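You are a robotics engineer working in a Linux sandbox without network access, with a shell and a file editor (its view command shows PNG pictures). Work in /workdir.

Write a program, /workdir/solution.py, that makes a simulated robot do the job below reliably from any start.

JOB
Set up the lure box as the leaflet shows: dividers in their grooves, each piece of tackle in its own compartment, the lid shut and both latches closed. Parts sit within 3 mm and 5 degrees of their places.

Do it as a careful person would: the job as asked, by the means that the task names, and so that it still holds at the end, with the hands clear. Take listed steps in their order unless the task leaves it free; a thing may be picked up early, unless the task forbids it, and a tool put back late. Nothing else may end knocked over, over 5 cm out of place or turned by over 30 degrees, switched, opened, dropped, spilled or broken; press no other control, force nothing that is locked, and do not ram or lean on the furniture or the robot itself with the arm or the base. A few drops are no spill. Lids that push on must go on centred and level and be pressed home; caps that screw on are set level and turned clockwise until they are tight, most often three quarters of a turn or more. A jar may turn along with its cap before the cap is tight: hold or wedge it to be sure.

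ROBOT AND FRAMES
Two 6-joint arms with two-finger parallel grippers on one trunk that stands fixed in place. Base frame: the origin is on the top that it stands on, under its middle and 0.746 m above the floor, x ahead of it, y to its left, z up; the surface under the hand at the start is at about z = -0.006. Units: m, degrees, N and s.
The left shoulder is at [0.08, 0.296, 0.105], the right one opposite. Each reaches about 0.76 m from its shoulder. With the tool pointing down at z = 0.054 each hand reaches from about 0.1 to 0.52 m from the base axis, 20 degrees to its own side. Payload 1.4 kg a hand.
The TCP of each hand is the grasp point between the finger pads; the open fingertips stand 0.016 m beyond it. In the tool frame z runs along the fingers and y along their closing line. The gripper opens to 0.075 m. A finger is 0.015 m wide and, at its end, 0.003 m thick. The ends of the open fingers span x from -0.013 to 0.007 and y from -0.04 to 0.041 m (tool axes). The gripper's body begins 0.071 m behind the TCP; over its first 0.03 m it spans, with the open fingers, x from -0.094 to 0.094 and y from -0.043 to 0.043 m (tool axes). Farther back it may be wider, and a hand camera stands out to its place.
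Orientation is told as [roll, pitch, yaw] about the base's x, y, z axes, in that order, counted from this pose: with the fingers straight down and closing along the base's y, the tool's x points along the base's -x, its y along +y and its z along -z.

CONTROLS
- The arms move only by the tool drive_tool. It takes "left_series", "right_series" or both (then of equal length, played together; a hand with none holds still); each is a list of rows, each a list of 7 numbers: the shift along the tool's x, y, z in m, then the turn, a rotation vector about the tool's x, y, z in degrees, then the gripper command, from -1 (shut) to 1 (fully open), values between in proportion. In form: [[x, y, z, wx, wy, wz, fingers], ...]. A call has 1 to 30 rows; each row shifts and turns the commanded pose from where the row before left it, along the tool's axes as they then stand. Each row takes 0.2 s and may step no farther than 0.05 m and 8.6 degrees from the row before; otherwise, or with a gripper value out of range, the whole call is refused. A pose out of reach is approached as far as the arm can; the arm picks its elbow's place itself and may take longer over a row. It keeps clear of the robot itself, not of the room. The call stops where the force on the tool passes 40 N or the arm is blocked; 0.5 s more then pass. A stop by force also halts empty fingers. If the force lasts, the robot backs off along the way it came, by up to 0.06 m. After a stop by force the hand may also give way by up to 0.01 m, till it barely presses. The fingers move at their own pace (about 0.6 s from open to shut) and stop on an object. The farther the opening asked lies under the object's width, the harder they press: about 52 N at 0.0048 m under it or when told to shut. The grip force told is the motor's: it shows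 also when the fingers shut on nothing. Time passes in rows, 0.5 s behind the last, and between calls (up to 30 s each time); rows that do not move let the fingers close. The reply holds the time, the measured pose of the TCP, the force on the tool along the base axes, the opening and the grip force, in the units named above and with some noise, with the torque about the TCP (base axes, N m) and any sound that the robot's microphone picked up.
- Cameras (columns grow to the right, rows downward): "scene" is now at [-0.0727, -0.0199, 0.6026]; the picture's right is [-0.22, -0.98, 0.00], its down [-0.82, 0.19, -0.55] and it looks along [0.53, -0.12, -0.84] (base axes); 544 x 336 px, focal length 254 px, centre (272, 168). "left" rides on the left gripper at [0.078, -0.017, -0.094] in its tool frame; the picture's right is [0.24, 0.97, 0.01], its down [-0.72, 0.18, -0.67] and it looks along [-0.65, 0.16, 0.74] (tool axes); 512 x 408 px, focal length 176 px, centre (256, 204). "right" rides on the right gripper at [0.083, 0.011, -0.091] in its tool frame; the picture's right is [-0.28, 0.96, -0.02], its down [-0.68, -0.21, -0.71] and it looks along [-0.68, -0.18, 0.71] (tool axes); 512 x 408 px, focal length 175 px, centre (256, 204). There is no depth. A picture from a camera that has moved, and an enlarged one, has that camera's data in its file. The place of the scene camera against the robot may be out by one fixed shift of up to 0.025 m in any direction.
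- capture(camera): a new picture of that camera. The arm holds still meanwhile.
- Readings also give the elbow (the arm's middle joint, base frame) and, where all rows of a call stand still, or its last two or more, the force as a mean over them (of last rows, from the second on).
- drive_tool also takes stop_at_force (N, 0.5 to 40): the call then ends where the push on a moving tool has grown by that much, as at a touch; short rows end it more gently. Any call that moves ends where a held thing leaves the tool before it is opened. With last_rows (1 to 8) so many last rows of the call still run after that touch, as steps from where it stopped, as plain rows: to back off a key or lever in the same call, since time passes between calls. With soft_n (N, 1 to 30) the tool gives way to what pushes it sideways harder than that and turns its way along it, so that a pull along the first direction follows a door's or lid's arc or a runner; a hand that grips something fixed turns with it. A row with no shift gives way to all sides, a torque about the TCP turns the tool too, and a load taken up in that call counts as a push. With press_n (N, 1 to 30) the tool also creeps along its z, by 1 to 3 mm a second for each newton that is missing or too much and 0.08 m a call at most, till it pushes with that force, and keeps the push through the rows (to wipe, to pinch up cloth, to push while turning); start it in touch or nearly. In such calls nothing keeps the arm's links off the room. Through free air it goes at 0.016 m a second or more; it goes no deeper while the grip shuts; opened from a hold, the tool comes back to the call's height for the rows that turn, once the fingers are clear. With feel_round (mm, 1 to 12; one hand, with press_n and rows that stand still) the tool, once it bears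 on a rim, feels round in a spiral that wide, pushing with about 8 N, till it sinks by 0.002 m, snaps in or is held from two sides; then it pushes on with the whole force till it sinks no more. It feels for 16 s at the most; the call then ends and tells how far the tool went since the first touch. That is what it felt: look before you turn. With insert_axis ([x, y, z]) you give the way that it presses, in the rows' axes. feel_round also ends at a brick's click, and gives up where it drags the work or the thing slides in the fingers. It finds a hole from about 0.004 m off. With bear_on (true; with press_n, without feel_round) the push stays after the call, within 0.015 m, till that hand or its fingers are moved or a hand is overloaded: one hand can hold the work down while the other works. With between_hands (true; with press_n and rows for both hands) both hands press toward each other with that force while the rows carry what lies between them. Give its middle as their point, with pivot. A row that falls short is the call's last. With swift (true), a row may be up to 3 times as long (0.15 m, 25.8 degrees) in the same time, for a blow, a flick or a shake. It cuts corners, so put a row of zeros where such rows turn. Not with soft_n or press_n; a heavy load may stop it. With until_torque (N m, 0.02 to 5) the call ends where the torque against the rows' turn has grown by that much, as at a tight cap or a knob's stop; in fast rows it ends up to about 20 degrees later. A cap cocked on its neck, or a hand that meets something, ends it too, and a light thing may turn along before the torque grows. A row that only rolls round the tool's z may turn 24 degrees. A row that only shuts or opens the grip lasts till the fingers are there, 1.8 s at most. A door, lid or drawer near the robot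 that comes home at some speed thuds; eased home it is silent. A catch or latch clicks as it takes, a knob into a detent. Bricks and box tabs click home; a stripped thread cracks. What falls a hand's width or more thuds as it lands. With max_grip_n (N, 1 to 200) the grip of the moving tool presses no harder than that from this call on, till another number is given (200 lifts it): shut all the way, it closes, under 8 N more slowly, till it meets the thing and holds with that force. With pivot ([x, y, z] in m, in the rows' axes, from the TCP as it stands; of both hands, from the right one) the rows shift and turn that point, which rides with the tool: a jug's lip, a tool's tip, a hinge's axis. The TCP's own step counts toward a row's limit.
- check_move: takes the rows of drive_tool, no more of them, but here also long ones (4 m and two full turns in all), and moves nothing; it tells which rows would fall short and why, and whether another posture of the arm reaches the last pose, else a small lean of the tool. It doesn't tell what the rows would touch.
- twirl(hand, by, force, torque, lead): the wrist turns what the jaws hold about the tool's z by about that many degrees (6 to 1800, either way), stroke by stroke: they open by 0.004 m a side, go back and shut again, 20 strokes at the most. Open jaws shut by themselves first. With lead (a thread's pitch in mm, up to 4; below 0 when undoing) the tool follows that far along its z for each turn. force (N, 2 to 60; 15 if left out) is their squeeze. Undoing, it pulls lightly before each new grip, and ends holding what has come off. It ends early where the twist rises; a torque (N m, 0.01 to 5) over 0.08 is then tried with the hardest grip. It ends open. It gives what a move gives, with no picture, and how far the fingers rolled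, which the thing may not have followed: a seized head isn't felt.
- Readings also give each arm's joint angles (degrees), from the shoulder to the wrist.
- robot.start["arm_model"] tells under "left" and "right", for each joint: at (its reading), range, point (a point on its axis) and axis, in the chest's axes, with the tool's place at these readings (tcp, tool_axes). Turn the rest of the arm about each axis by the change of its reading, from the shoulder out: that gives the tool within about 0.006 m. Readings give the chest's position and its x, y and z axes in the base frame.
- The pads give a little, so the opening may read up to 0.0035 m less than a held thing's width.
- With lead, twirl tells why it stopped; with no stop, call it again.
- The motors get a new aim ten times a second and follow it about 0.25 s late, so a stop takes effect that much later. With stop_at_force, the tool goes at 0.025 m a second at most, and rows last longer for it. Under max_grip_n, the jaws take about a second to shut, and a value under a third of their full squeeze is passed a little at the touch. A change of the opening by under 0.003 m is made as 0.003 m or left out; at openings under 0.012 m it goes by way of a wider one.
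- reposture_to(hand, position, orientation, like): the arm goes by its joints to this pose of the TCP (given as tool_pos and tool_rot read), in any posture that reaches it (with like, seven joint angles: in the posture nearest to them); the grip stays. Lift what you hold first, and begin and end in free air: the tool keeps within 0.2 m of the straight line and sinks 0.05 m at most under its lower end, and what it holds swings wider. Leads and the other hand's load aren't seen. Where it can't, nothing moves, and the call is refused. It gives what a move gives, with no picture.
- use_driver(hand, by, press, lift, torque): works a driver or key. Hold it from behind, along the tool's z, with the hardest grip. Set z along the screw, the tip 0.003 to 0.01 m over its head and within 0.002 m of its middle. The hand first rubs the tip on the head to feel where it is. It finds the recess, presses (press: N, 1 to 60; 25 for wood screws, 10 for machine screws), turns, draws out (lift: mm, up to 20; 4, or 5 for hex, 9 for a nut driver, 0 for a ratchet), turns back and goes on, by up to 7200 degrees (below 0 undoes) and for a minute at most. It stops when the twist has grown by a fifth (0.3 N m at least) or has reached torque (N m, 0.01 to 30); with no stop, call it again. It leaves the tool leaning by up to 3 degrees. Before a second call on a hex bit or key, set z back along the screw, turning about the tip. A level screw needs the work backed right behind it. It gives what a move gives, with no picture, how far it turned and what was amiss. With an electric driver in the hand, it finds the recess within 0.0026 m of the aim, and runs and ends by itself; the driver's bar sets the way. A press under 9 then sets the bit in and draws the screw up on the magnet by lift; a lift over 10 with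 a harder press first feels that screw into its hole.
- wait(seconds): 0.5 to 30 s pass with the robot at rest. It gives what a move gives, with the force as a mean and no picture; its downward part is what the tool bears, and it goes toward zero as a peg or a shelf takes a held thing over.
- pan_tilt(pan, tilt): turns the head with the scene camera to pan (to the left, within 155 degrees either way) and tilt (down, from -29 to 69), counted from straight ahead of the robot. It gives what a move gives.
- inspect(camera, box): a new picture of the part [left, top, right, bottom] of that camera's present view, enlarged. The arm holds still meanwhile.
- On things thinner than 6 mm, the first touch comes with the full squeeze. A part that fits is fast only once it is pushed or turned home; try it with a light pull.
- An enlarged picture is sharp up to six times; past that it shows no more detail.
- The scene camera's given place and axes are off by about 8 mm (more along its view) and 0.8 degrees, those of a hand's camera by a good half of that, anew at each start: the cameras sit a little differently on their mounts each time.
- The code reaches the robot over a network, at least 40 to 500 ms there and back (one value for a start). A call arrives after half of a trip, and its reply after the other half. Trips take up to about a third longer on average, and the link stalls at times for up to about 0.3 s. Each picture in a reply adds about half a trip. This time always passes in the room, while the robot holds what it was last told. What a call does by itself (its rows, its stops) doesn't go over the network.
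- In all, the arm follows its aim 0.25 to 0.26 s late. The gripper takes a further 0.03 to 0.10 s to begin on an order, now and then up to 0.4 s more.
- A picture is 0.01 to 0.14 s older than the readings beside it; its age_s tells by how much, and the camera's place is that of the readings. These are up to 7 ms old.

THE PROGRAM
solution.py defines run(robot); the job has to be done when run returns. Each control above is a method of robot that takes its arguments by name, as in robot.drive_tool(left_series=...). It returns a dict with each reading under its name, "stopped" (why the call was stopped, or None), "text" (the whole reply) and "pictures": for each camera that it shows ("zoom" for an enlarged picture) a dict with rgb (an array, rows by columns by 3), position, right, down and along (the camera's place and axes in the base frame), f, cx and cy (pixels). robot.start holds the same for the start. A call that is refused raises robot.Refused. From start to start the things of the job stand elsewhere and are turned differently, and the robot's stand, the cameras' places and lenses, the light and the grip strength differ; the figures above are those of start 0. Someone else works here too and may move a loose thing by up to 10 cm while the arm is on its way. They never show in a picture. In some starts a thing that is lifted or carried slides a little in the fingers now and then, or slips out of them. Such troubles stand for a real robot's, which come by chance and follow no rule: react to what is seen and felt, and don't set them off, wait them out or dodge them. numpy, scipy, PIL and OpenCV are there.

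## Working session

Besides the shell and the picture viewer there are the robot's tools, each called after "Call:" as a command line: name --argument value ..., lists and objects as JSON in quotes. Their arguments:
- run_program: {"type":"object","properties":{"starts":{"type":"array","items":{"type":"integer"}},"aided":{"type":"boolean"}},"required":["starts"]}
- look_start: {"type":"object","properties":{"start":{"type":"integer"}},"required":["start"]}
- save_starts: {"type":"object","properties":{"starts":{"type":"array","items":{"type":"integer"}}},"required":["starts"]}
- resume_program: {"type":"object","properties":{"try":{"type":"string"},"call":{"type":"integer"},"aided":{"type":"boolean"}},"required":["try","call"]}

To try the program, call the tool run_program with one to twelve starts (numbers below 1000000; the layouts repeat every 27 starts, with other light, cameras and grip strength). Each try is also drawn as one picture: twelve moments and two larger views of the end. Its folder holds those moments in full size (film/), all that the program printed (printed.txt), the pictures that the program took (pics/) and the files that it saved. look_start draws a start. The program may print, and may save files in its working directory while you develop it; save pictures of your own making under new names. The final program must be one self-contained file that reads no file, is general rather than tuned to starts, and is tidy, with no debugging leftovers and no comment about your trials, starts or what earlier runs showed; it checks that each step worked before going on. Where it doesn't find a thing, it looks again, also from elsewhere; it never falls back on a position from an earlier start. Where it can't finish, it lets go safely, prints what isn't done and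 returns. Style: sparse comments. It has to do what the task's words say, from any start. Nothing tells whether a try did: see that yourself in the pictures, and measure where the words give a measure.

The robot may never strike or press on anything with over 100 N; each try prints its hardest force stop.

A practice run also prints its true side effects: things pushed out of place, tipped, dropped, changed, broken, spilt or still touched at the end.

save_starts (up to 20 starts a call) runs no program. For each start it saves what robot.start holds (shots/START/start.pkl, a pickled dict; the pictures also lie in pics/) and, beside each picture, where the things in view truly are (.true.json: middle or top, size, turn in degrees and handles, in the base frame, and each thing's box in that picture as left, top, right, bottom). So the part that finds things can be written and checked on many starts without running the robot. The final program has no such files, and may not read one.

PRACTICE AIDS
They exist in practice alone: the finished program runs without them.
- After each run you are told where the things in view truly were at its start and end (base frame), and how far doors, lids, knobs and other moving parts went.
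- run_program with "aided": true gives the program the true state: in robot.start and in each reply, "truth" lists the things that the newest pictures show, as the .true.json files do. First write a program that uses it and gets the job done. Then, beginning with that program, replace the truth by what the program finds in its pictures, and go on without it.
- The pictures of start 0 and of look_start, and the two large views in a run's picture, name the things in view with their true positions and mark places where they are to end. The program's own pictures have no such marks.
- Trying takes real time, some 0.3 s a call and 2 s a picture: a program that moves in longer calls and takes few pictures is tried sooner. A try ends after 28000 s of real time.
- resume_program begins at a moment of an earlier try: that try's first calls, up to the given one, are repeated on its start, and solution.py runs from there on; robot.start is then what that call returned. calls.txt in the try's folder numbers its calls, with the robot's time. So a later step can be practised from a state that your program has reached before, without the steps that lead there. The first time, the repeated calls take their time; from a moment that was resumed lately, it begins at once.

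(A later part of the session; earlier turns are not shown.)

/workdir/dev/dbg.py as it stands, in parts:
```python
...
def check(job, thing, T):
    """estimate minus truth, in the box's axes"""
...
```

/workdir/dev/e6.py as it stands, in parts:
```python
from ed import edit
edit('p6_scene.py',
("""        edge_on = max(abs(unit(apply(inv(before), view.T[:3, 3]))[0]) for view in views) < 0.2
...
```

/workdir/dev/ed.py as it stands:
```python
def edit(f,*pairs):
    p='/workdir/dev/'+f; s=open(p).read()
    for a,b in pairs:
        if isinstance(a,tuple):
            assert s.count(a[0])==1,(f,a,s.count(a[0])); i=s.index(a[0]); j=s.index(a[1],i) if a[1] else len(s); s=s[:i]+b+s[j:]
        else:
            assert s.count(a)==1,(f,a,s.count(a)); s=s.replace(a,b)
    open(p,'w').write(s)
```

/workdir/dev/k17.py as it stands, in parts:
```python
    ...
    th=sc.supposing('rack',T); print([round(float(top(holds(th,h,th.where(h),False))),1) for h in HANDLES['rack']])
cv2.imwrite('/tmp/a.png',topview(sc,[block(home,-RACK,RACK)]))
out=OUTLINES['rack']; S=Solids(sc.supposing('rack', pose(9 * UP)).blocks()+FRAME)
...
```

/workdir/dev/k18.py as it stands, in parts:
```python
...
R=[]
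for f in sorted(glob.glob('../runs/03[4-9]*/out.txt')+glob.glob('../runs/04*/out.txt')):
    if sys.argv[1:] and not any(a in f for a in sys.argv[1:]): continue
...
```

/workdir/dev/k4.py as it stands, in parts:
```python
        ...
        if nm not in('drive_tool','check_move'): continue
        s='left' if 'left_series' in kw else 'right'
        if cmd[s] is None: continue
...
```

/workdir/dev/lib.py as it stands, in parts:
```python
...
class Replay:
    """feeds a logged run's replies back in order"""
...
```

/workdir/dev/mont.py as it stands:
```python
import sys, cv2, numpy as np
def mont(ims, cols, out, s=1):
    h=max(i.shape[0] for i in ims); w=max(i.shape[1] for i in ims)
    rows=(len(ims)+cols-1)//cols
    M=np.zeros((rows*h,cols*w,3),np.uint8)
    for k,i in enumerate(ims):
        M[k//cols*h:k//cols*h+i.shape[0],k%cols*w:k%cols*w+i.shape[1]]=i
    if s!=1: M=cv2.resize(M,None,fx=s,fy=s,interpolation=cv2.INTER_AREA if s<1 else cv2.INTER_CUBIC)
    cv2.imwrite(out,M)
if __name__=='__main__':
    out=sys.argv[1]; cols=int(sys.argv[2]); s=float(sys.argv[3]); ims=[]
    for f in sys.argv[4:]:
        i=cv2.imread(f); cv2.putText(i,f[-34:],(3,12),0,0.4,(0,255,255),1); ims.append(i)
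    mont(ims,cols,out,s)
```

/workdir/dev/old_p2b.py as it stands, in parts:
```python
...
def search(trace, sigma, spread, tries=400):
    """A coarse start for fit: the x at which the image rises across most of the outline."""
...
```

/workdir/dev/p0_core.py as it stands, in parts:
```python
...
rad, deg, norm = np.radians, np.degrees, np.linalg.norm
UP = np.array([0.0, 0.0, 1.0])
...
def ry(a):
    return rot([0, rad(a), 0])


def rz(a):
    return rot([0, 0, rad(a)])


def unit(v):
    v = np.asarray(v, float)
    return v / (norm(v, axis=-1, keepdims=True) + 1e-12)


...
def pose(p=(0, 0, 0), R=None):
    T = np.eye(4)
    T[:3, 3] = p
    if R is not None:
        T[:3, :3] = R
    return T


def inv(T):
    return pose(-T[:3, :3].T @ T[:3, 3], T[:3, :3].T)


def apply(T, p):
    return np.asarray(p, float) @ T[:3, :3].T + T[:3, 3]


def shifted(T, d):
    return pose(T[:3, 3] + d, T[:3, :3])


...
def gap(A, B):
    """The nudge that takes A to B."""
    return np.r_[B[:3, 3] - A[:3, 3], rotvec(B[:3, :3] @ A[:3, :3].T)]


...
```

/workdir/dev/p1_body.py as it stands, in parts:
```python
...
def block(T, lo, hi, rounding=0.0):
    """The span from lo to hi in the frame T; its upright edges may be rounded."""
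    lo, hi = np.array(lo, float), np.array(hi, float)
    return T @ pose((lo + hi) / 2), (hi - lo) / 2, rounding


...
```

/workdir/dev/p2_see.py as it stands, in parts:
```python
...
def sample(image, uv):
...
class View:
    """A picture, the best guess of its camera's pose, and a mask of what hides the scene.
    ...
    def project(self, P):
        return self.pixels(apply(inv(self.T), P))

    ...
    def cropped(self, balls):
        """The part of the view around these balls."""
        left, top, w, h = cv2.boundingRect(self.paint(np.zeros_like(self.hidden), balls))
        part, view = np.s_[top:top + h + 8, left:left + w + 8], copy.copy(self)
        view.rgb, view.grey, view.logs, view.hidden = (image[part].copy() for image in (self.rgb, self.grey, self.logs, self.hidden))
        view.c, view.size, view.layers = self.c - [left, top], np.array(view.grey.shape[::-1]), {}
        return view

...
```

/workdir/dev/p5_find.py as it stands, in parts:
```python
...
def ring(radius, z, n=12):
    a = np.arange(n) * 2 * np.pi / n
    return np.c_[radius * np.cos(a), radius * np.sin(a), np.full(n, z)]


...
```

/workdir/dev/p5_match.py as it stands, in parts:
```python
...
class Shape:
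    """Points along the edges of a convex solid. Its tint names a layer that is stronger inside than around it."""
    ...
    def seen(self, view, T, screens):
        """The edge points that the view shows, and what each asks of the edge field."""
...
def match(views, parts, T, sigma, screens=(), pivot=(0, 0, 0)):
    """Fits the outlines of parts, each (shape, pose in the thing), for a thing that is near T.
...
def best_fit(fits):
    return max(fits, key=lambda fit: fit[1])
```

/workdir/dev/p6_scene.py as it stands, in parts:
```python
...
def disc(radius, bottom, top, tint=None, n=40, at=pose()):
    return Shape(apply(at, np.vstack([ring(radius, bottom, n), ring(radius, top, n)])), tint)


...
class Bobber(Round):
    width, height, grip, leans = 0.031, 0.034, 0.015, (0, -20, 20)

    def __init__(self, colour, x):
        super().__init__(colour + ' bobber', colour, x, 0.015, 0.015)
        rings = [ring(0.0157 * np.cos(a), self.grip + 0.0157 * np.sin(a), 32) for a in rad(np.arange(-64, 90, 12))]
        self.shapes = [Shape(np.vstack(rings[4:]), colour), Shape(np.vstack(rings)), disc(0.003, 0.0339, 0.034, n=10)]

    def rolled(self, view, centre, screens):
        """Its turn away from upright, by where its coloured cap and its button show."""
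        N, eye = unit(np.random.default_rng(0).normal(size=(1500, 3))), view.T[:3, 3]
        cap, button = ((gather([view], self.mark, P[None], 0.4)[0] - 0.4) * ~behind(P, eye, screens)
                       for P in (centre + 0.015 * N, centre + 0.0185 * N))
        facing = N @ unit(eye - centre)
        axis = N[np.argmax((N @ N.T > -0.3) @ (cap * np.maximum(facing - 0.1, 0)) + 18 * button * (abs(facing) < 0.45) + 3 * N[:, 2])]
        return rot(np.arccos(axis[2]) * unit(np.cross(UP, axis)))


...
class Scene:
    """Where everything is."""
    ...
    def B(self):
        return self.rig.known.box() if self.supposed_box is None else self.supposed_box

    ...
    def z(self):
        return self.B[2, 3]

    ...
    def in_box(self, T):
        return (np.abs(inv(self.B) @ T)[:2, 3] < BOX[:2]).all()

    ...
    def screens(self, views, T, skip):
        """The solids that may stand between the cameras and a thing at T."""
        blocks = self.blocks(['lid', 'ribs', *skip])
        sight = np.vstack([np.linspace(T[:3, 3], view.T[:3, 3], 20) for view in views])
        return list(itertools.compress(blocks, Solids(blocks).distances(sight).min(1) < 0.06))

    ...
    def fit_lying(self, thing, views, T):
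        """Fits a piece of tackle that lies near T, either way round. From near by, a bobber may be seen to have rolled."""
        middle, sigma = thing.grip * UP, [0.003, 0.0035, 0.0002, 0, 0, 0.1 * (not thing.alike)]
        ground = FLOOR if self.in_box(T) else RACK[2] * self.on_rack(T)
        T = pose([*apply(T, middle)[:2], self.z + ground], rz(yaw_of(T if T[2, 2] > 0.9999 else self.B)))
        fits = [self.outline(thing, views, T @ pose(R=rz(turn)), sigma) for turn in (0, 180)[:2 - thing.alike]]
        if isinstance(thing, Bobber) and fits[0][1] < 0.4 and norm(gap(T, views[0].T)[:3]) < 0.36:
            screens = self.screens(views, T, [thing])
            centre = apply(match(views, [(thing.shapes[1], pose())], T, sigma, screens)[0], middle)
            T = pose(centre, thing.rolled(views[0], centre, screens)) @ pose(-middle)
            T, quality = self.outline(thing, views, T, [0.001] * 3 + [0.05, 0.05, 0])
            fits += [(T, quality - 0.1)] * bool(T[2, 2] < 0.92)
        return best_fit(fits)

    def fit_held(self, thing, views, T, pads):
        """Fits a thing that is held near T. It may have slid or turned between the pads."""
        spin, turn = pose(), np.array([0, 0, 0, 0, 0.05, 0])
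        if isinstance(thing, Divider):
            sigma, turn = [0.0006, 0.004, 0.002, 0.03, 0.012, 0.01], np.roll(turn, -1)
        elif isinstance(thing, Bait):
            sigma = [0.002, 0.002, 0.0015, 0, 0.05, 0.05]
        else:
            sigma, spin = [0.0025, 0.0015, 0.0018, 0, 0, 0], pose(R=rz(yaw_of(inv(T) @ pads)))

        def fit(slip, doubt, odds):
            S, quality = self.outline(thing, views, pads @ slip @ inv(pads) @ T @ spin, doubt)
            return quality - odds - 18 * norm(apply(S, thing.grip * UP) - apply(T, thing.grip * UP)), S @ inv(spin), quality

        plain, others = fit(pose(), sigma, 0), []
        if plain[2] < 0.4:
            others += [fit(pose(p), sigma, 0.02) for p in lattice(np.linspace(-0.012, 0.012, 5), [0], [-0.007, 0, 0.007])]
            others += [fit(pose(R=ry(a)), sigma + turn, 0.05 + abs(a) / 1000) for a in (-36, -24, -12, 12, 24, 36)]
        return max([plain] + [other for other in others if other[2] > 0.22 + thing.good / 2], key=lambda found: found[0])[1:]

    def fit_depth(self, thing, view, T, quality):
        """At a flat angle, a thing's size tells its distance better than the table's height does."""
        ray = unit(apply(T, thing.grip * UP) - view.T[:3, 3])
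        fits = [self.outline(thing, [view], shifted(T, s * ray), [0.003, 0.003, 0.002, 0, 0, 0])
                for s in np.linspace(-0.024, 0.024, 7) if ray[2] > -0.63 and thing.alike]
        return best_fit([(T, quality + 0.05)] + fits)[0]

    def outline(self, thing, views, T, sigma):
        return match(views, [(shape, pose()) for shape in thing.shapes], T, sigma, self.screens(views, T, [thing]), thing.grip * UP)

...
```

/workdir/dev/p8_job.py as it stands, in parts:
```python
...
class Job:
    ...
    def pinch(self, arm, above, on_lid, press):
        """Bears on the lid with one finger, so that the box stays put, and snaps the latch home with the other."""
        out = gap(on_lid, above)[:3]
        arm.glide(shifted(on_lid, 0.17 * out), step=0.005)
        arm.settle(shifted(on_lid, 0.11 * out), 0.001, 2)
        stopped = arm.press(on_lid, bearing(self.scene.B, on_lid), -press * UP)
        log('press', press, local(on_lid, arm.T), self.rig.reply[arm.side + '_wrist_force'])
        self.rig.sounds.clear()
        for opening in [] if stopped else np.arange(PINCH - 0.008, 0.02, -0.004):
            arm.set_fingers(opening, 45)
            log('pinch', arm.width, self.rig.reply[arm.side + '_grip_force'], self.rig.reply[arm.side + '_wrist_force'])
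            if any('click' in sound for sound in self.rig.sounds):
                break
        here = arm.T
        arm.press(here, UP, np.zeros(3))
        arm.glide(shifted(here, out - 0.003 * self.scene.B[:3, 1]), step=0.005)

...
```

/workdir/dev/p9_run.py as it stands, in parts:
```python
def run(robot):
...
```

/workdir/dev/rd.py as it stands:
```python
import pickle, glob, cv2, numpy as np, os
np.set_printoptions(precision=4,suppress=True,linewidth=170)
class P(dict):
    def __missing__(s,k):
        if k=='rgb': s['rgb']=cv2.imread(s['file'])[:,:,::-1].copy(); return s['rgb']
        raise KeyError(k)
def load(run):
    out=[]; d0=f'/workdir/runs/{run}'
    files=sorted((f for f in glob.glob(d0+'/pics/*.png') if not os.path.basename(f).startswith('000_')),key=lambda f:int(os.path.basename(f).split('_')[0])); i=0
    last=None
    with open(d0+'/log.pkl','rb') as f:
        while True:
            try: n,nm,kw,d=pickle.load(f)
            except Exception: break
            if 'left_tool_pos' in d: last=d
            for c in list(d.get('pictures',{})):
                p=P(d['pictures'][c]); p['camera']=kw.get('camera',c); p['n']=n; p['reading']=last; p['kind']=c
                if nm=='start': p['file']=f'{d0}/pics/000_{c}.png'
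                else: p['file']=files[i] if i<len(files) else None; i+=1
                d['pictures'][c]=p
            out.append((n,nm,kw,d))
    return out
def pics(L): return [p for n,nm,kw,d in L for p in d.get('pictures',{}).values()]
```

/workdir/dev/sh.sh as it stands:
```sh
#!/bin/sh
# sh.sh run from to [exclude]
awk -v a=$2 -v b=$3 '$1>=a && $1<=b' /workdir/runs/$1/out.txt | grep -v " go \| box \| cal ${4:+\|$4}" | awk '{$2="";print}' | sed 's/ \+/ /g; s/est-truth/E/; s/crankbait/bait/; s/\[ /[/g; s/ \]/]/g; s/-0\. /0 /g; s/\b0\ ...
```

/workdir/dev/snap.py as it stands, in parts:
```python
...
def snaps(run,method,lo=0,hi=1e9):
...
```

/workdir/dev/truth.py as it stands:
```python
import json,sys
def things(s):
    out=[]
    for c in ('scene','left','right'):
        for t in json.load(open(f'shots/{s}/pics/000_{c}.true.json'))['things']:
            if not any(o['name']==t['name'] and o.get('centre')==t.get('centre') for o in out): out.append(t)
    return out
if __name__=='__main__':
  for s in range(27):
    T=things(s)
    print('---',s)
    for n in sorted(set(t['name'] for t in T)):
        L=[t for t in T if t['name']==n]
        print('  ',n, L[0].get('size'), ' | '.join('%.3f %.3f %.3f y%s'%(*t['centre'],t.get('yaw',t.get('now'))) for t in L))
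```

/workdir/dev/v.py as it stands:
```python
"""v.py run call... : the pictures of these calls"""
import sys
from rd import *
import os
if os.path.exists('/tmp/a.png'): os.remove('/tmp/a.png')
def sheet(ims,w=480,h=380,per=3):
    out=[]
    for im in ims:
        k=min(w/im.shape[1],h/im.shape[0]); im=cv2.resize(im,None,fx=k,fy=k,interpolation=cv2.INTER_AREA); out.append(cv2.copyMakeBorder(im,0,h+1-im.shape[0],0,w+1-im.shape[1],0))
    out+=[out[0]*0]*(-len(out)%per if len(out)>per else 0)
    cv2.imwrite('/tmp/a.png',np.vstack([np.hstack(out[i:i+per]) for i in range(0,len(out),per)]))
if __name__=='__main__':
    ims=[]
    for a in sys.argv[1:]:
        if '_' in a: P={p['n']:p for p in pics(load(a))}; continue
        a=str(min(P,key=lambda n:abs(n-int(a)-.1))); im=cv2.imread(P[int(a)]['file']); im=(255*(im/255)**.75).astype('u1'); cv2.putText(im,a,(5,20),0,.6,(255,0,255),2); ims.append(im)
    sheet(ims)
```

```bash
cd /workdir/dev; sed -n 75,102p p2_see.py; cat > bd.py <<'E'
"""bd.py run... : stores the inputs of the bobber fits in /workdir/dev/bob/RUN.pkl"""
from snap import *
import re,glob
class Got(Exception): pass
def one(run):
    res=[]
    def grab(kind):
        def f(sc,th,views,T,pads=None):
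            if 'bobber' not in th.name: raise Got
            s=check(job,th,T); m=re.search(r'\[([^]]*)\].*tilt (\d+)',s)
            if m:
                e=np.array(m[1].split(),float)/1e3; true=apply(T,[0,0,.017])-sc.B[:3,:3]@e
                vs=[]
                for v in views:
                    c=v.cropped(np.array([[*apply(T,[0,0,.017]),.045]]))
                    vs.append(dict(rgb=c.rgb.clip(0,255).round().astype('u1'),f=c.f,cx=c.c[0]+.5,cy=c.c[1]+.5,T=c.T,hidden=c.hidden.copy(),white=c.white))
                res.append(dict(run=run,call=job.rig.robot.i,kind='seat' if kind=='lying' and sc.in_box(T) else kind,colour=th.mark,views=vs,T=T,pads=pads,blocks=sc.screens(views,T,[th]),B=sc.B,true=true,tilt=int(m[2])))
            raise Got
        return f
    lib.Scene.fit_lying,lib.Scene.fit_held,lib.Scene.refresh=grab('lying'),grab('held'),lambda *a,**k:None
    for meth in ('sight_held','sight'):
        for i,job,(th,*a) in snaps(run,meth):
            if 'bobber' in th.name and sum(r['kind']==('held' if meth!='sight' else 'seat' if th.seat is not None else 'lying') for r in res)<7:
                try: getattr(job,meth)(th,*a)
                except (Got,Trouble,Replay.End,KeyError,TypeError,AssertionError,AttributeError) as e: pass
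    pickle.dump(res,open(f'bob/{run}.pkl','wb')); return len(res)
def samples(pattern='*'):
    for f in sorted(glob.glob(f'/workdir/dev/bob/{pattern}.pkl')): yield from pickle.load(open(f,'rb'))
def setup(s):
    views=[]
    for p in s['views']:
        v=View(p,p['T']); v.hidden,v.white=p['hidden'],p['white']; views.append(v)
    sc=Scene(None); sc.supposed_box=s['B']; sc.blocks=lambda skip=():s['blocks']+[block(pose(9*UP),[0,0,0],[1,1,1])]
    return sc,sc.tackle[0 if s['colour']=='red' else 2],views
if __name__=='__main__':
    from multiprocessing import Pool
    os.makedirs('bob',exist_ok=True)
    with Pool(2,maxtasksperchild=1) as P: print(P.map(one,sys.argv[1:],1))
E
time python3 bd.py $(ls -d ../runs/0[34]*/snaps.pkl | cut -d/ -f3 | grep -v "^03[0-3]") 2>&1 | tail -3; du -sh bob
```

```text
        part, view = np.s_[top:top + h + 8, left:left + w + 8], copy.copy(self)
        view.rgb, view.grey, view.logs, view.hidden = (image[part].copy() for image in (self.rgb, self.grey, self.logs, self.hidden))
        view.c, view.size, view.layers = self.c - [left, top], np.array(view.grey.shape[::-1]), {}
        return view

    def without(self, solids):
        view = copy.copy(self)
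        view.hidden = self.hidden.copy()
        for solid in solids:
            view.hide(corners(solid))
        return view


STAR = unit([[i, j, k] for i in (-1, 0, 1) for j in (-1, 0, 1) for k in (-1, 0, 1) if i or j or k])


def behind(P, eye, blocks):
    """Which points have one of the blocks between them and the eye."""
    hit = np.zeros(len(P), bool)
    for T, half, _ in blocks:
        I = inv(T)
        e = apply(I, eye)
        d = apply(I, P) - e + 1e-12
        a, b = (-half - e) / d, (half - e) / d
        near, far = np.minimum(a, b).max(1), np.maximum(a, b).min(1)
        hit |= (near < far) & (near < 1) & (far > 0)
    return hit

[5, 0, 6, 8, 7, 6, 4, 7, 6, 7, 5, 5, 4, 5, 4, 5, 4, 8, 4, 5, 8, 6, 0, 6, 7, 0, 12, 12, 13, 12, 9, 6, 11, 9, 10, 6, 12, 6, 6, 11, 6, 16, 6, 10, 10, 10, 7, 13, 13, 10, 12, 13, 8, 12, 11]
328M	bob
real	0m49.852s
user	1m33.972s
sys	0m4.013s
```

```bash
cd /workdir/dev; cat > bv.py <<'E'
from bd import *
def crop(s,k=0,r=.024,size=300,draw=None):
    sc,th,views=setup(s); v=views[k]
    R=v.T[:3,:3]; z=unit(s['true']-v.T[:3,3]); x=unit(np.cross(z,UP)); y=np.cross(z,x); d=norm(s['true']-v.T[:3,3])
    g=np.dstack(np.meshgrid(*[np.linspace(-r,r,size)]*2)); P=s['true']+g[...,:1]*x+g[...,1:]*y
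    im=(255*(sample(v.rgb,v.project(P))[:,:,::-1]/255)**.55).astype('u1').copy()
    for T,col in draw or []:
        for sh in th.shapes:
            W=apply(T,sh.seen(v,T,sc.screens(views,T,[th]))[0])-v.T[:3,3]
            for p in (np.c_[W@x,W@y]/(W@z)[:,None]*d/r+1)*(size-1)/2: cv2.circle(im,tuple(np.round(p*16).astype(int)),12,col,-1,cv2.LINE_AA,4)
    cv2.putText(im,'%s %d t%d e%d d%d'%(s['run'][:3]+'_'+s['run'][9:],s['call'],s['tilt'],deg(np.arcsin(-z[2])),d*1e3),(3,14),0,.42,(255,255,0),1)
    return im
def save(ims,per=5):
    ims=ims+[ims[0]*0]*(-len(ims)%per); cv2.imwrite('/tmp/a.png',np.vstack([np.hstack(ims[i:i+per]) for i in range(0,len(ims),per)]))
if __name__=='__main__':
    S=list(samples()); print(len(S),[(k,sum(s['kind']==k for s in S),sum(s['kind']==k and s['tilt']>3 for s in S)) for k in('lying','seat','held')])
    print([(s['run'][:3]+s['run'][9:],s['call'],s['kind'][0],s['tilt']) for s in S if s['tilt']>3])
    el=lambda s:-unit(s['true']-s['views'][0]['T'][:3,3])[2]
    U=sorted([s for s in S if s['tilt']<3],key=el); Tl={(s['run'],s['tilt']//10):s for s in S if s['tilt']>20}
    save([crop(s) for s in U[:12:2]+U[40::100][:4]+list(Tl.values())[:5]])
E
python3 bv.py
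```

```text
424 [('lying', 163, 13), ('seat', 166, 8), ('held', 95, 6)]
[('037242', 445, 'l', 41), ('037242', 478, 's', 42), ('040302', 434, 'h', 5), ('040302', 439, 'h', 6), ('040302', 388, 's', 42), ('040302', 400, 's', 42), ('040302', 412, 's', 42), ('040302', 424, 's', 42), ('040304', 354, 'h', 40), ('040304', 360, 'l', 107), ('040304', 472, 'l', 107), ('040304', 558, 'l', 107), ('040304', 645, 'l', 107), ('041302', 330, 'l', 107), ('041302', 412, 'l', 107), ('041302', 494, 'l', 107), ('041302', 574, 'l', 107), ('041302', 656, 'l', 107), ('041302', 770, 'l', 107), ('041302', 852, 'l', 107), ('041304', 315, 'h', 45), ('041307', 355, 'h', 35), ('041307', 372, 'h', 43), ('041307', 361, 'l', 42), ('041307', 384, 's', 42), ('041307', 387, 's', 42), ('041307', 402, 's', 42)]
```

View /tmp/a.png

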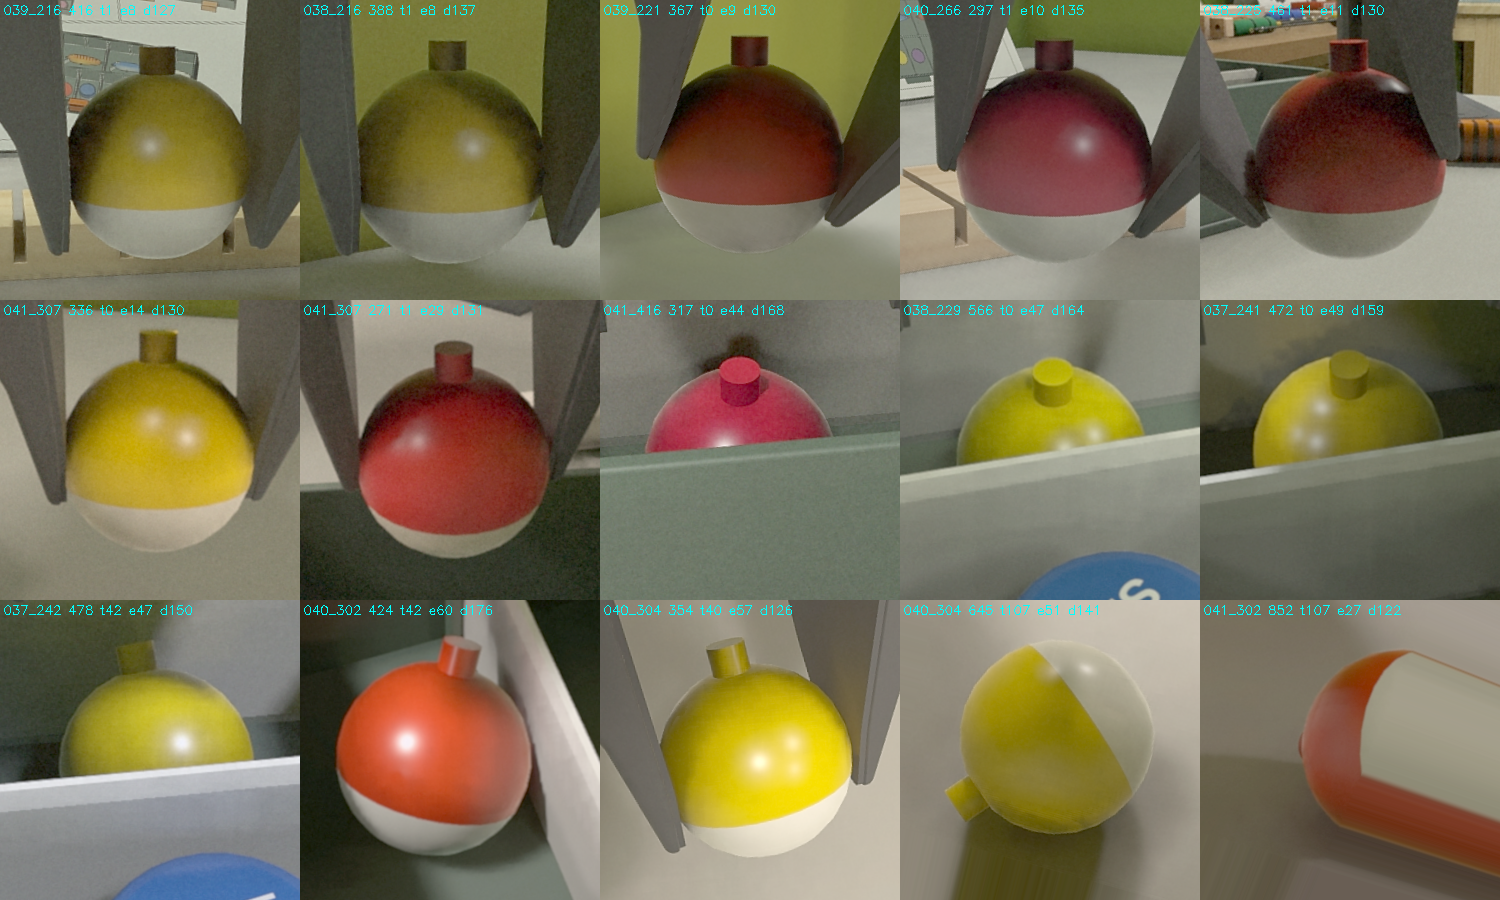

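```bash
cd /workdir/dev; cat > bg.py <<'E'
from bv import *
def shapes(colour,lat=-25,top=19.4,rb=3,R=15.5,c=14.6):
    R,c,top,rb=np.array([R,c,top,rb])/1e3
    rings=lambda lo,n:np.vstack([ring(R*np.cos(a),c+R*np.sin(a),32) for a in rad(np.linspace(lo,80,n))])
    return [Shape(rings(lat,10),colour),Shape(rings(-70,13)),disc(rb,c+np.sqrt(R*R-rb*rb),c+top,n=14)]
PAR=[{},dict(lat=-19),dict(lat=-22),dict(lat=-28),dict(top=18.9),dict(top=19.9),dict(rb=2.8),dict(rb=3.2)]
SH={c:[shapes(c,**p) for p in PAR] for c in('red','yellow')}
def one(s):
    sc,th,views=setup(s); T=pose(s['true']-.017*UP); out=[]; ray=unit(s['true']-views[0].T[:3,3])
    scr=sc.screens(views,T,[th])
    T,q=best_fit(match(views[:1],[(x,pose()) for x in SH[s['colour']][0]],shifted(T,d),[.002,.002,.002,.04,.04,0],scr,.0146*UP) for d in ring(.002,0,3))
    for sh in SH[s['colour']]:
        T1,q=match(views[:1],[(x,pose()) for x in sh],T,[.001,.001,.001,.02,.02,0],scr,.0146*UP)
        e=(apply(T1,.017*UP)-s['true'])*1e3
        out.append((q,e@ray,e[2],deg(np.arccos(T1[2,2]))))
    return out
if __name__=='__main__':
    from multiprocessing import Pool
    with Pool(2) as P: A=np.array(list(P.imap(one,(s for s in samples() if s['tilt']<2 and s['kind']=='held'))))
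    print(len(A))
    for k,p in enumerate(PAR): print(p,A[:,k].mean(0).round(3),A[:,k].std(0).round(2),np.percentile(A[:,k,0],[0,10]).round(2))
E
time python3 bg.py
```

```text
87
{} [ 0.469  0.739 -0.227  1.185] [0.08 1.84 0.95 0.71] [0.3  0.39]
{'lat': -19} [ 0.497  0.702 -0.214  1.516] [0.08 1.44 0.82 0.78] [0.31 0.42]
{'lat': -22} [ 0.472  0.653 -0.19   1.165] [0.08 1.64 0.89 0.68] [0.3  0.39]
{'lat': -28} [ 0.464  0.793 -0.249  1.166] [0.08 1.93 0.98 0.69] [0.3  0.38]
{'top': 18.9} [ 0.434  0.778 -0.24   1.255] [0.08 1.71 0.87 0.84] [0.26 0.35]
{'top': 19.9} [ 0.487  1.047 -0.46   0.919] [0.08 1.83 0.96 0.56] [0.32 0.41]
{'rb': 2.8} [ 0.45   0.724 -0.22   1.218] [0.08 1.83 0.96 0.73] [0.29 0.37]
{'rb': 3.2} [ 0.47   0.803 -0.264  1.236] [0.08 1.84 0.96 0.72] [0.3  0.39]
real	1m5.116s
user	1m58.696s
sys	0m8.741s
```

```bash
cd /workdir/dev; sed -i 's/lat=-25,top=19.4,rb=3,R=15.5,c=14.6/lat=-18,top=19.9,rb=3.1,R=15.5,c=14.6,dw=0/; s/^PAR=.*/PAR=[{},dict(lat=-15),dict(lat=-16.5),dict(lat=-19.5),dict(top=19.65),dict(top=20.15),dict(rb=3),dict(dw=-.0003),dict(dw=.0003)]/; s/Shape(rings(-70,13))/Shape(rings(-70,13)+[0,0,dw])/' bg.py; python3 bg.py
```

```text
87
{} [ 0.538  1.304 -0.632  1.758] [0.08 1.22 0.75 0.77] [0.39 0.46]
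{'lat': -15} [ 0.541  0.763 -0.389  1.192] [0.08 1.21 0.71 0.69] [0.33 0.46]
{'lat': -16.5} [ 0.549  1.031 -0.518  1.394] [0.08 1.2  0.72 0.62] [0.4  0.47]
{'lat': -19.5} [ 0.516  1.457 -0.685  1.971] [0.08 1.31 0.79 1.04] [0.38 0.44]
{'top': 19.65} [ 0.538  1.071 -0.484  1.824] [0.08 1.24 0.74 0.74] [0.38 0.46]
{'top': 20.15} [ 0.523  1.493 -0.756  1.738] [0.08 1.25 0.79 0.81] [0.38 0.45]
{'rb': 3} [ 0.537  1.278 -0.616  1.714] [0.08 1.23 0.74 0.77] [0.39 0.46]
{'dw': -0.0003} [ 0.533  1.448 -0.592  1.346] [0.08 1.19 0.75 0.68] [0.38 0.45]
{'dw': 0.0003} [ 0.519  1.226 -0.714  2.128] [0.08 1.31 0.76 0.94] [0.37 0.45]
```

```bash
cd /workdir/dev; cat > bb.py <<'E'
"""bb.py kinds [jitter mm] [pitch]: present bobber fits on the stored samples"""
from bv import *
kinds=sys.argv[1]; jit=float((sys.argv[2:]or[0])[0]); pitch=float((sys.argv[3:]or[0])[0])
def one(s):
    sc,th,views=setup(s); rng=np.random.default_rng(s['call']); T=s['T']
    if s['kind']=='held':
        P=s['pads']; T=P@pose(rng.uniform(-1,1,3)*[jit,0,jit*.6]/1e3,ry(pitch*rng.uniform(-1,1)))@inv(P)@T
        T,q=sc.fit_held(th,views,T,P)
    else:
        T,q=sc.fit_lying(th,views,shifted(T,rng.uniform(-1,1,3)*[jit,jit,0]/1e3))
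        if s['kind']=='lying' and q>th.fair: T=sc.fit_depth(th,views[0],T,q)
    e=(apply(T,.017*UP)-s['true'])*1e3; ray=unit(s['true']-views[0].T[:3,3]); tilt=deg(np.arccos(min(1,T[2,2])))
    bad=abs(tilt-s['tilt'])>(9 if s['tilt']<20 else 15) or q<.3 or norm(e)>(12 if s['kind']=='lying' else 4.5) and s['tilt']<20
    return s['kind'],s['tilt'],q,e@ray,norm(np.cross(e,ray)),tilt,bad and (s['run'][:3]+'_'+s['run'][9:],s['call'],crop(s,size=240,draw=[(T,(0,255,0))]))
if __name__=='__main__':
    from multiprocessing import Pool
    with Pool(2) as P: R=list(P.imap(one,(s for s in samples() if s['kind'][0] in kinds and not (s['run']=='041_start302' and s['call']>500))))
    for k in sorted({r[0] for r in R}):
        A=np.array([r[2:6] for r in R if r[0]==k and r[1]<4]); print(k,len(A),'q',np.percentile(A[:,0],[0,5,50]).round(2),'along %.2f sd %.2f'%(A[:,1].mean(),A[:,1].std()),'across',np.percentile(A[:,2],[50,95]).round(1),'bad',sum(bool(r[6]) for r in R if r[0]==k))
    B=[r for r in R if r[6]]
    for r in B[:18]: print(*r[6][:2],r[0],'true tilt %d q %.2f along %.1f across %.1f tilt %.0f'%r[1:6])
    if B: save([r[6][2] for r in B[:18]],6)
E
time python3 bb.py lsh | head -3; python3 - <<'E'
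from ed import edit
edit('p6_scene.py',("0.031, 0.034, 0.015, (0","0.031, 0.034, 0.0145, (0"),("ring(0.0157 * np.cos(a), self.grip + 0.0157 * np.sin(a), 32)","ring(0.0154 * np.cos(a), self.grip + 0.0154 * np.sin(a), 32)"),("disc(0.003, 0.0339, 0.034, n=10)","disc(0.003, 0.0296, 0.0341, n=14)"))
E
python3 bb.py lsh
```

```text
held 89 q [0.34 0.37 0.47] along 2.13 sd 1.48 across [0.9 2.2] bad 13
lying 150 q [0.01 0.27 0.55] along 1.58 sd 3.63 across [1.9 9.1] bad 23
seat 158 q [0.37 0.42 0.52] along -0.05 sd 0.65 across [0.7 1.8] bad 8
held 89 q [0.35 0.43 0.53] along -0.37 sd 1.16 across [0.9 2.2] bad 5
lying 150 q [0.01 0.4  0.66] along 0.82 sd 3.22 across [1.9 9.2] bad 15
seat 158 q [0.46 0.47 0.57] along 0.38 sd 0.59 across [0.8 1.8] bad 3
034_220 329 lying true tilt 0 q 0.01 along 21.2 across 43.8 tilt 0
034_223 346 lying true tilt 0 q 0.47 along 4.9 across 11.3 tilt 0
037_242 445 lying true tilt 41 q 0.43 along -0.2 across 0.6 tilt 0
038_219 250 lying true tilt 0 q 0.01 along 19.3 across 75.8 tilt 0
038_225 588 lying true tilt 0 q 0.46 along 6.1 across 12.3 tilt 0
038_225 601 lying true tilt 0 q 0.03 along 16.1 across 21.0 tilt 0
039_216 416 held true tilt 1 q 0.58 along 4.6 across 1.2 tilt 1
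039_231 327 lying true tilt 0 q 0.02 along -12.2 across 57.1 tilt 0
040_302 439 held true tilt 6 q 0.48 along -5.4 across 0.4 tilt 0
040_302 388 seat true tilt 42 q 0.47 along -3.2 across 2.2 tilt 0
040_302 400 seat true tilt 42 q 0.42 along -2.9 across 1.9 tilt 0
040_304 354 held true tilt 40 q 0.40 along 2.9 across 4.1 tilt 23
040_304 360 lying true tilt 107 q 0.40 along -1.6 across 1.9 tilt 132
040_304 472 lying true tilt 107 q 0.43 along -1.8 across 0.8 tilt 130
040_304 558 lying true tilt 107 q -0.01 along -21.0 across 23.6 tilt 0
040_304 645 lying true tilt 107 q 0.05 along 7.7 across 32.1 tilt 0
041_302 330 lying true tilt 107 q -0.00 along 13.3 across 53.0 tilt 0
041_302 412 lying true tilt 107 q 0.07 along 9.8 across 56.0 tilt 0
real	2m0.863s
user	3m45.271s
sys	0m13.245s
```

View /tmp/a.png

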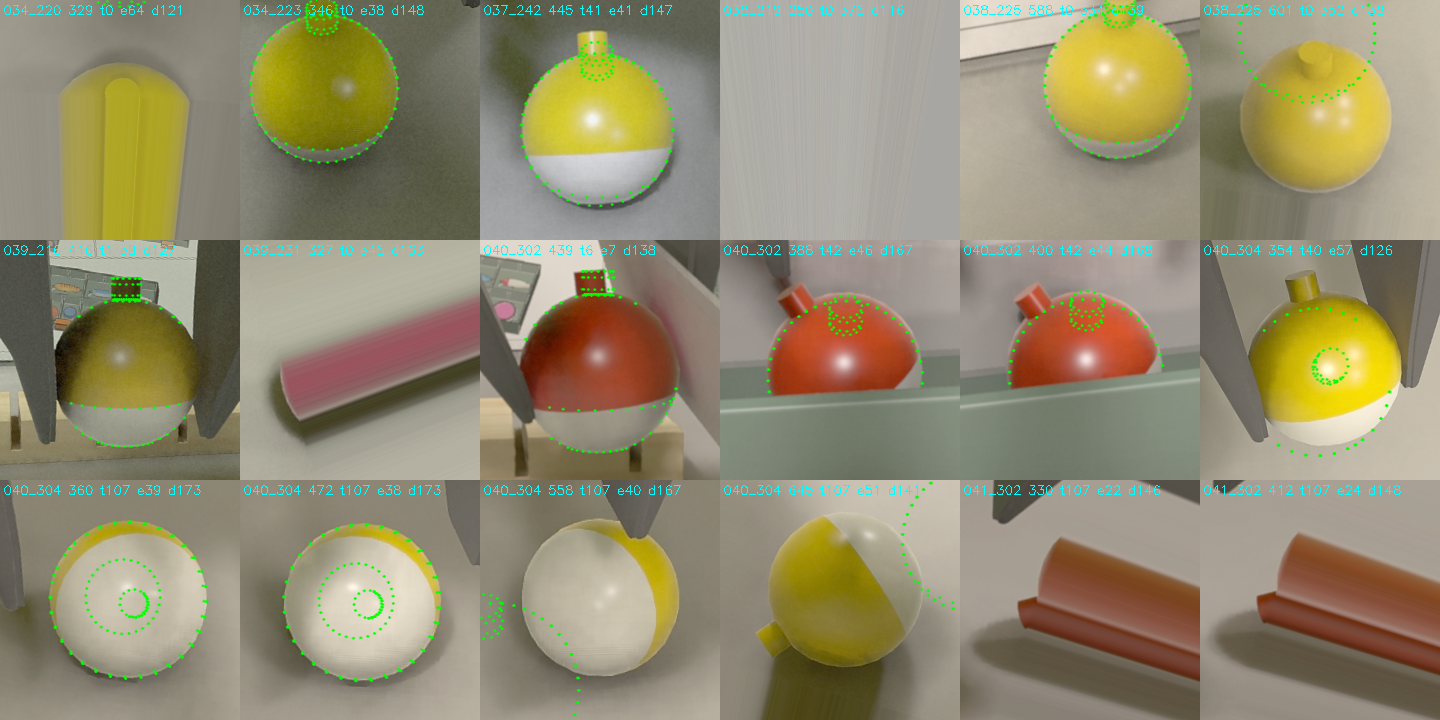

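```bash
cd /workdir/dev; ./sh.sh 041_start302 236 345 "hover\|down\|seat div\|home" | cut -c1-130 | head -40; python3 - <<'E'
from lib import *
L=load('041_start302'); last=None
for i,e in enumerate(L[:420]):
    for t in (e[3].get('truth') or []):
        if 'bobber' in t['name'] and t['centre'][0]>.5 and (t['centre'],t['tilt'])!=last: last=(t['centre'],t['tilt']); print(i,last)
        if 'bobber' in t['name'] and t['centre'][0]>.5 and t['tilt']==0: up=i
print(up)
E
```

```text
246 gripped 0.001 2.600 [3.4, 6.8, -0.8]
248 slid [-0.2 1.1 0.1 -0.1 -0.2 -1.1] [4.6, 9.4, 2.1]
251 after [0.2 2.5 -0.1 0 0 1.5]
251 plan divider 11.406 13.400 13.886
253 rack [0.45 -0.147 -0.005] -2.527 0.611 False 0.660
253 take divider 11.406 right (20, 0, 270) 11.406 moved [-0.3 0.9 0 0 0 0.5] E [-3.2 -1.7 0.] yaw -0.5
258 gripped 0.001 1.600 [-3.7, -1.4, 0.1]
266 held 0.597 [0.2 -0.9 2.9 -0.1 0.3 -0.] E [0.5 0 0.4] yaw -0.2
277 set [0.352 0.738 0.835]
281 == check the dividers
289 plan divider 14.000 14.000 16.800
292 take divider 14.000 right (0, 0, 90) 14.000 moved [0.8 0 -0.9 0.1 -0.1 0.1] E [-3.6 -0.1 2.3] yaw -0.3
298 gripped 0.001 1.600 [3.3, 8.1, 0.5]
304 held 0.716 [-0.8 -2. -1.2 -1. 0.4 -0.] E [-1.6 0.2 1.] yaw -0.5
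314 set [-0.651 -0.132 1.113]
318 == stow the red bobber
318 plan red bobber 6.830 9.356 -inf
326 stopover 8.615 [0.5 -0.3 -0.005]
330 sight -0.010
0 ([0.717, -0.149, 0.008], 0)
328 ([0.664, -0.173, 0.005], 107)
327
```

```bash
cd /workdir/dev; python3 - <<'E'
from lib import *
L=load('041_start302')
for i in range(325,331):
    e=L[i]; r=e[3]; print(i,e[1],len(e[2].get('right_series',[])),r.get('time_s'),r.get('right_tool_pos'),r.get('right_wrist_force'),r.get('heard'),list(r.get('pictures',{})),[(t['centre'],t['tilt']) for t in r.get('truth') or [] if 'bobber' in t['name'] and t['centre'][0]>.5])
E
grep "^32[6-9]\|^33" ../runs/041_start302/out.txt | cut -c1-100; python3 v.py 041_start302 327 328 329
```

```text
325 inspect 0 None None None None ['zoom'] [([0.717, -0.149, 0.008], 0)]
326 inspect 0 None None None None ['zoom'] [([0.717, -0.149, 0.008], 0)]
327 drive_tool 30 592.6 [0.6289, -0.4648, 0.1473] [-12.5, 3.3, -5.0] None [] [([0.717, -0.149, 0.008], 0)]
328 drive_tool 13 595.8 [0.6816, -0.1399, 0.0372] [-14.4, -3.9, -0.8] None [] [([0.664, -0.173, 0.005], 107)]
329 capture 0 None None None None ['right'] [([0.664, -0.173, 0.005], 107)]
330 inspect 0 None None None None ['zoom'] [([0.664, -0.173, 0.005], 107)]
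33 48 go right [ 12.  42.  47.  81. -33. 106.] 2 None
326 584 stopover 8.615 [ 0.5   -0.3   -0.005]
328 596 go right [16. 63. 40. 33. 20. 46.] 15 None
330 596 sight -0.010
335 609 go right [-125.    0.   65.   75.    0.    0.] 20 None
```

View /tmp/a.png

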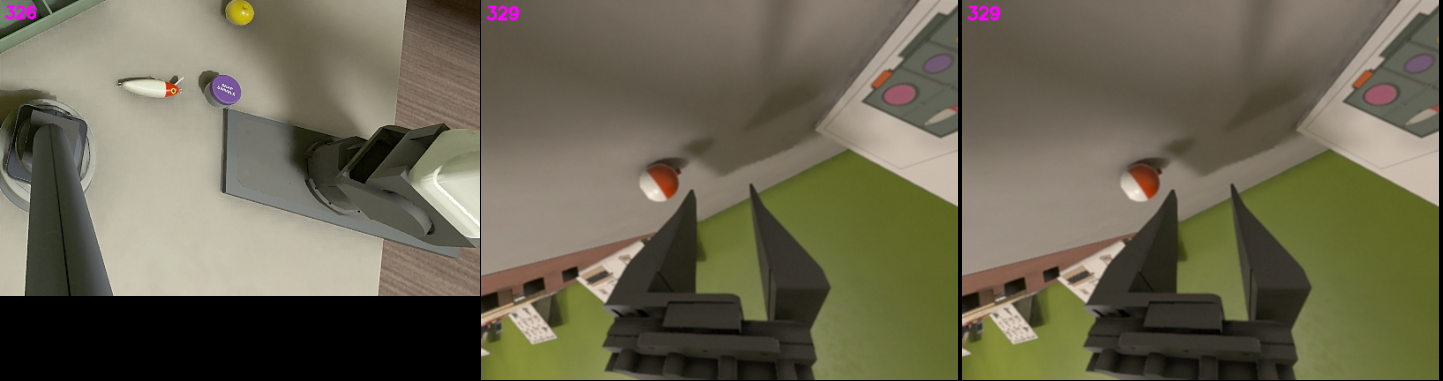

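```bash
cd /workdir/dev; cat > k20.py <<'E'
from lib import *
for d in sorted(glob.glob('../runs/04*')+glob.glob('../runs/03[789]*')):
    run=d.split('/')[-1]; L=load(run); o=[]
    for i in range(1,len(L)):
        a,b=L[i-1][3].get('truth') or [],L[i][3].get('truth') or []; r=L[i][3]
        if L[i][1]!='drive_tool' or len(a)!=len(b): continue
        side='left' if 'left_series' in L[i][2] else 'right'; p=np.array(r[side+'_tool_pos']); p0=np.array(next(e[3][side+'_tool_pos'] for e in L[i-1::-1] if side+'_tool_pos' in e[3]))
        if r[side+'_grip_force']>3: continue
        for s,t in zip(a,b):
            m=np.subtract(t['centre'],s['centre'])
            if s['name']==t['name'] and norm(m[:2])>.012 and abs(m[2])<.01 and 'box l' not in t['name']: o.append('%d %s %.0fmm tilt %s dist %.0f>%.0f'%(i,t['name'][-9:],norm(m)*1e3,t.get('tilt'),norm(p0-s['centre'])*1e3,norm(p-s['centre'])*1e3))
    if o: print(run[:3],run[9:],'; '.join(o)[:210])
E
python3 k20.py
```

```text
037 238 56 ad weight 55mm tilt 0 dist 1014>1044
037 242 441 nd bobber 14mm tilt 41 dist 20>20
038 225 404  shot tub 96mm tilt 0 dist 143>353
038 229 845 ad weight 26mm tilt 0 dist 966>698
039 219 288  shot tub 63mm tilt 0 dist 259>53
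039 221 587 der spool 91mm tilt 0 dist 677>45
039 231 325 nd bobber 58mm tilt 0 dist 140>42
039 238 56 ad weight 55mm tilt 0 dist 1014>1043; 239 ad weight 69mm tilt 0 dist 897>893
040 266 450 wivel tub 57mm tilt 0 dist 491>51
040 300 305  shot tub 81mm tilt 0 dist 408>54
040 304 356 nd bobber 21mm tilt 106 dist 10>9
040 306 894 crankbait 100mm tilt 0 dist 251>70
041 302 328 nd bobber 58mm tilt 107 dist 356>47
041 417 508 der spool 71mm tilt 0 dist 204>46
041 419 399 der spool 80mm tilt 0 dist 248>46
```

```bash
cd /workdir/dev; cat > /tmp/e.py <<'E'
import sys; sys.path.insert(0,'/workdir/dev')
from ed import edit
edit('p6_scene.py',(("        if isinstance(thing, Bobber) and fits[0][1] < 0.4","        return best_fit(fits)"),
"""        if isinstance(thing, Bobber) and norm(gap(T, views[0].T)[:3]) < 0.36:
            screens = self.screens(views, T, [thing])
            if match(views, [(thing.button, pose())], fits[0][0], [0.0003, 0.0003, 0, 0, 0, 0], screens)[1] < 0.3:
                centre = apply(match(views, [(thing.ball, pose())], T, sigma, screens)[0], middle)
                for R in [thing.rolled(views[0], centre, screens)] + [rz(a) @ ry(42) @ rz(-a) for a in range(0, 360, 40)]:
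                    T, quality = self.outline(thing, views, pose(centre, R) @ pose(-middle), [0.0007] * 3 + [0.1, 0.1, 0])
                    fits += [(T, quality - 0.04)] * bool(T[2, 2] < 0.92)
"""),("""        self.shapes = [Shape(np.vstack(rings[4:]), colour), Shape(np.vstack(rings)), disc(0.003, 0.0296, 0.0341, n=14)]
""","""        self.ball, self.button = Shape(np.vstack(rings)), disc(0.003, 0.0296, 0.0341, n=14)
        self.shapes = [Shape(np.vstack(rings[4:]), colour), self.ball, self.button]
"""),("if plain[2] < 0.4:","if plain[2] < (0.5 if isinstance(thing, Bobber) else 0.4):"))
E
cat ed.py; python3 /tmp/e.py; sed -n '/def fit_lying/,/def fit_held/p' p6_scene.py | tail -8; sed -i 's/if s\[.kind.\]\[0\] in kinds and/if s["kind"][0] in kinds and norm(s["true"]-s["T"][:3,3])<.027 and/' bb.py; time python3 bb.py lsh
```

```text
def edit(f,*pairs):
    p='/workdir/dev/'+f; s=open(p).read()
    for a,b in pairs:
        if isinstance(a,tuple):
            assert s.count(a[0])==1,(f,a,s.count(a[0])); i=s.index(a[0]); j=s.index(a[1],i) if a[1] else len(s); s=s[:i]+b+s[j:]
        else:
            assert s.count(a)==1,(f,a,s.count(a)); s=s.replace(a,b)
    open(p,'w').write(s)
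            if match(views, [(thing.button, pose())], fits[0][0], [0.0003, 0.0003, 0, 0, 0, 0], screens)[1] < 0.3:
                centre = apply(match(views, [(thing.ball, pose())], T, sigma, screens)[0], middle)
                for R in [thing.rolled(views[0], centre, screens)] + [rz(a) @ ry(42) @ rz(-a) for a in range(0, 360, 40)]:
                    T, quality = self.outline(thing, views, pose(centre, R) @ pose(-middle), [0.0007] * 3 + [0.1, 0.1, 0])
                    fits += [(T, quality - 0.04)] * bool(T[2, 2] < 0.92)
        return best_fit(fits)

    def fit_held(self, thing, views, T, pads):
held 89 q [0.35 0.43 0.53] along -0.37 sd 1.16 across [0.9 2.2] bad 4
lying 146 q [0.36 0.46 0.66] along 0.56 sd 1.62 across [1.8 5.9] bad 9
seat 158 q [0.46 0.47 0.57] along 0.38 sd 0.59 across [0.8 1.8] bad 0
034_223 346 lying true tilt 0 q 0.47 along 4.9 across 11.3 tilt 0
037_238 397 lying true tilt 0 q 0.36 along 1.8 across 1.8 tilt 50
038_225 576 lying true tilt 0 q 0.47 along 4.3 across 8.4 tilt 40
038_225 588 lying true tilt 0 q 0.46 along 6.1 across 12.3 tilt 0
038_228 402 lying true tilt 0 q 0.45 along 2.3 across 7.6 tilt 44
039_216 416 held true tilt 1 q 0.58 along 4.6 across 1.2 tilt 1
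039_221 345 lying true tilt 0 q 0.42 along -0.6 across 2.0 tilt 39
039_221 357 lying true tilt 0 q 0.45 along 0.0 across 1.6 tilt 39
039_238 385 lying true tilt 0 q 0.42 along 1.3 across 1.9 tilt 49
040_302 439 held true tilt 6 q 0.48 along -5.4 across 0.4 tilt 0
040_302 341 lying true tilt 0 q 0.47 along -1.9 across 6.5 tilt 40
040_304 354 held true tilt 40 q 0.40 along 2.9 across 4.1 tilt 23
041_307 372 held true tilt 43 q 0.41 along -1.0 across 2.6 tilt 24
real	2m36.222s
user	4m48.250s
sys	0m20.640s
```

```bash
cd /workdir/dev; cat > /tmp/e.py <<'E'
import sys; sys.path.insert(0,'/workdir/dev')
from ed import edit
edit('p6_scene.py',(("        if isinstance(thing, Bobber) and norm(gap(T, views","    def fit_held"),
"""        if isinstance(thing, Bobber) and norm(gap(T, views[0].T)[:3]) < 0.36:
            return self.fit_rolled(thing, views, fits[0][0]) or fits[0]
        return best_fit(fits)

    def fit_rolled(self, bobber, views, T):
        \"\"\"Fits a bobber near T that does not stand upright. Returns None where it does.\"\"\"
        screens, middle = self.screens(views, T, [bobber]), bobber.grip * UP
        if match(views, [(bobber.button, pose())], T, [0.0003, 0.0003, 0, 0, 0, 0], screens)[1] > 0.35:
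            return None
        ray = unit(apply(T, middle) - views[0].T[:3, 3])
        centre = apply(best_fit(match(views, [(bobber.ball, pose())], shifted(T, s * ray), [0.002] * 3 + [0] * 3, screens)
                                for s in (-0.01, 0, 0.01))[0], middle)
        turns = [np.eye(3), bobber.rolled(views[0], centre, screens)] + [rz(a) @ ry(42) @ rz(-a) for a in range(0, 360, 40)]
        fits = [self.outline(bobber, views, pose(centre, R) @ pose(-middle), [0.001] * 3 + [0.1, 0.1, 0]) for R in turns]
        T, quality = max(fits, key=lambda fit: fit[1] + 0.04 * (fit[0][2, 2] > 0.92))
        return (T, quality) if T[2, 2] < 0.92 and quality > bobber.good else None

"""))
E
python3 /tmp/e.py; time python3 bb.py ls
```

```text
lying 146 q [0.35 0.46 0.67] along 0.50 sd 1.66 across [1.8 5.9] bad 5
seat 158 q [0.46 0.47 0.57] along 0.38 sd 0.59 across [0.8 1.8] bad 0
034_216 304 lying true tilt 0 q 0.71 along 2.9 across 1.5 tilt 38
034_223 346 lying true tilt 0 q 0.47 along 4.9 across 11.3 tilt 0
038_225 588 lying true tilt 0 q 0.46 along 6.1 across 12.3 tilt 0
039_238 385 lying true tilt 0 q 0.46 along 1.6 across 1.9 tilt 49
041_421 219 lying true tilt 0 q 0.82 along -4.5 across 6.3 tilt 37
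real	1m17.674s
user	2m25.195s
sys	0m8.191s
```

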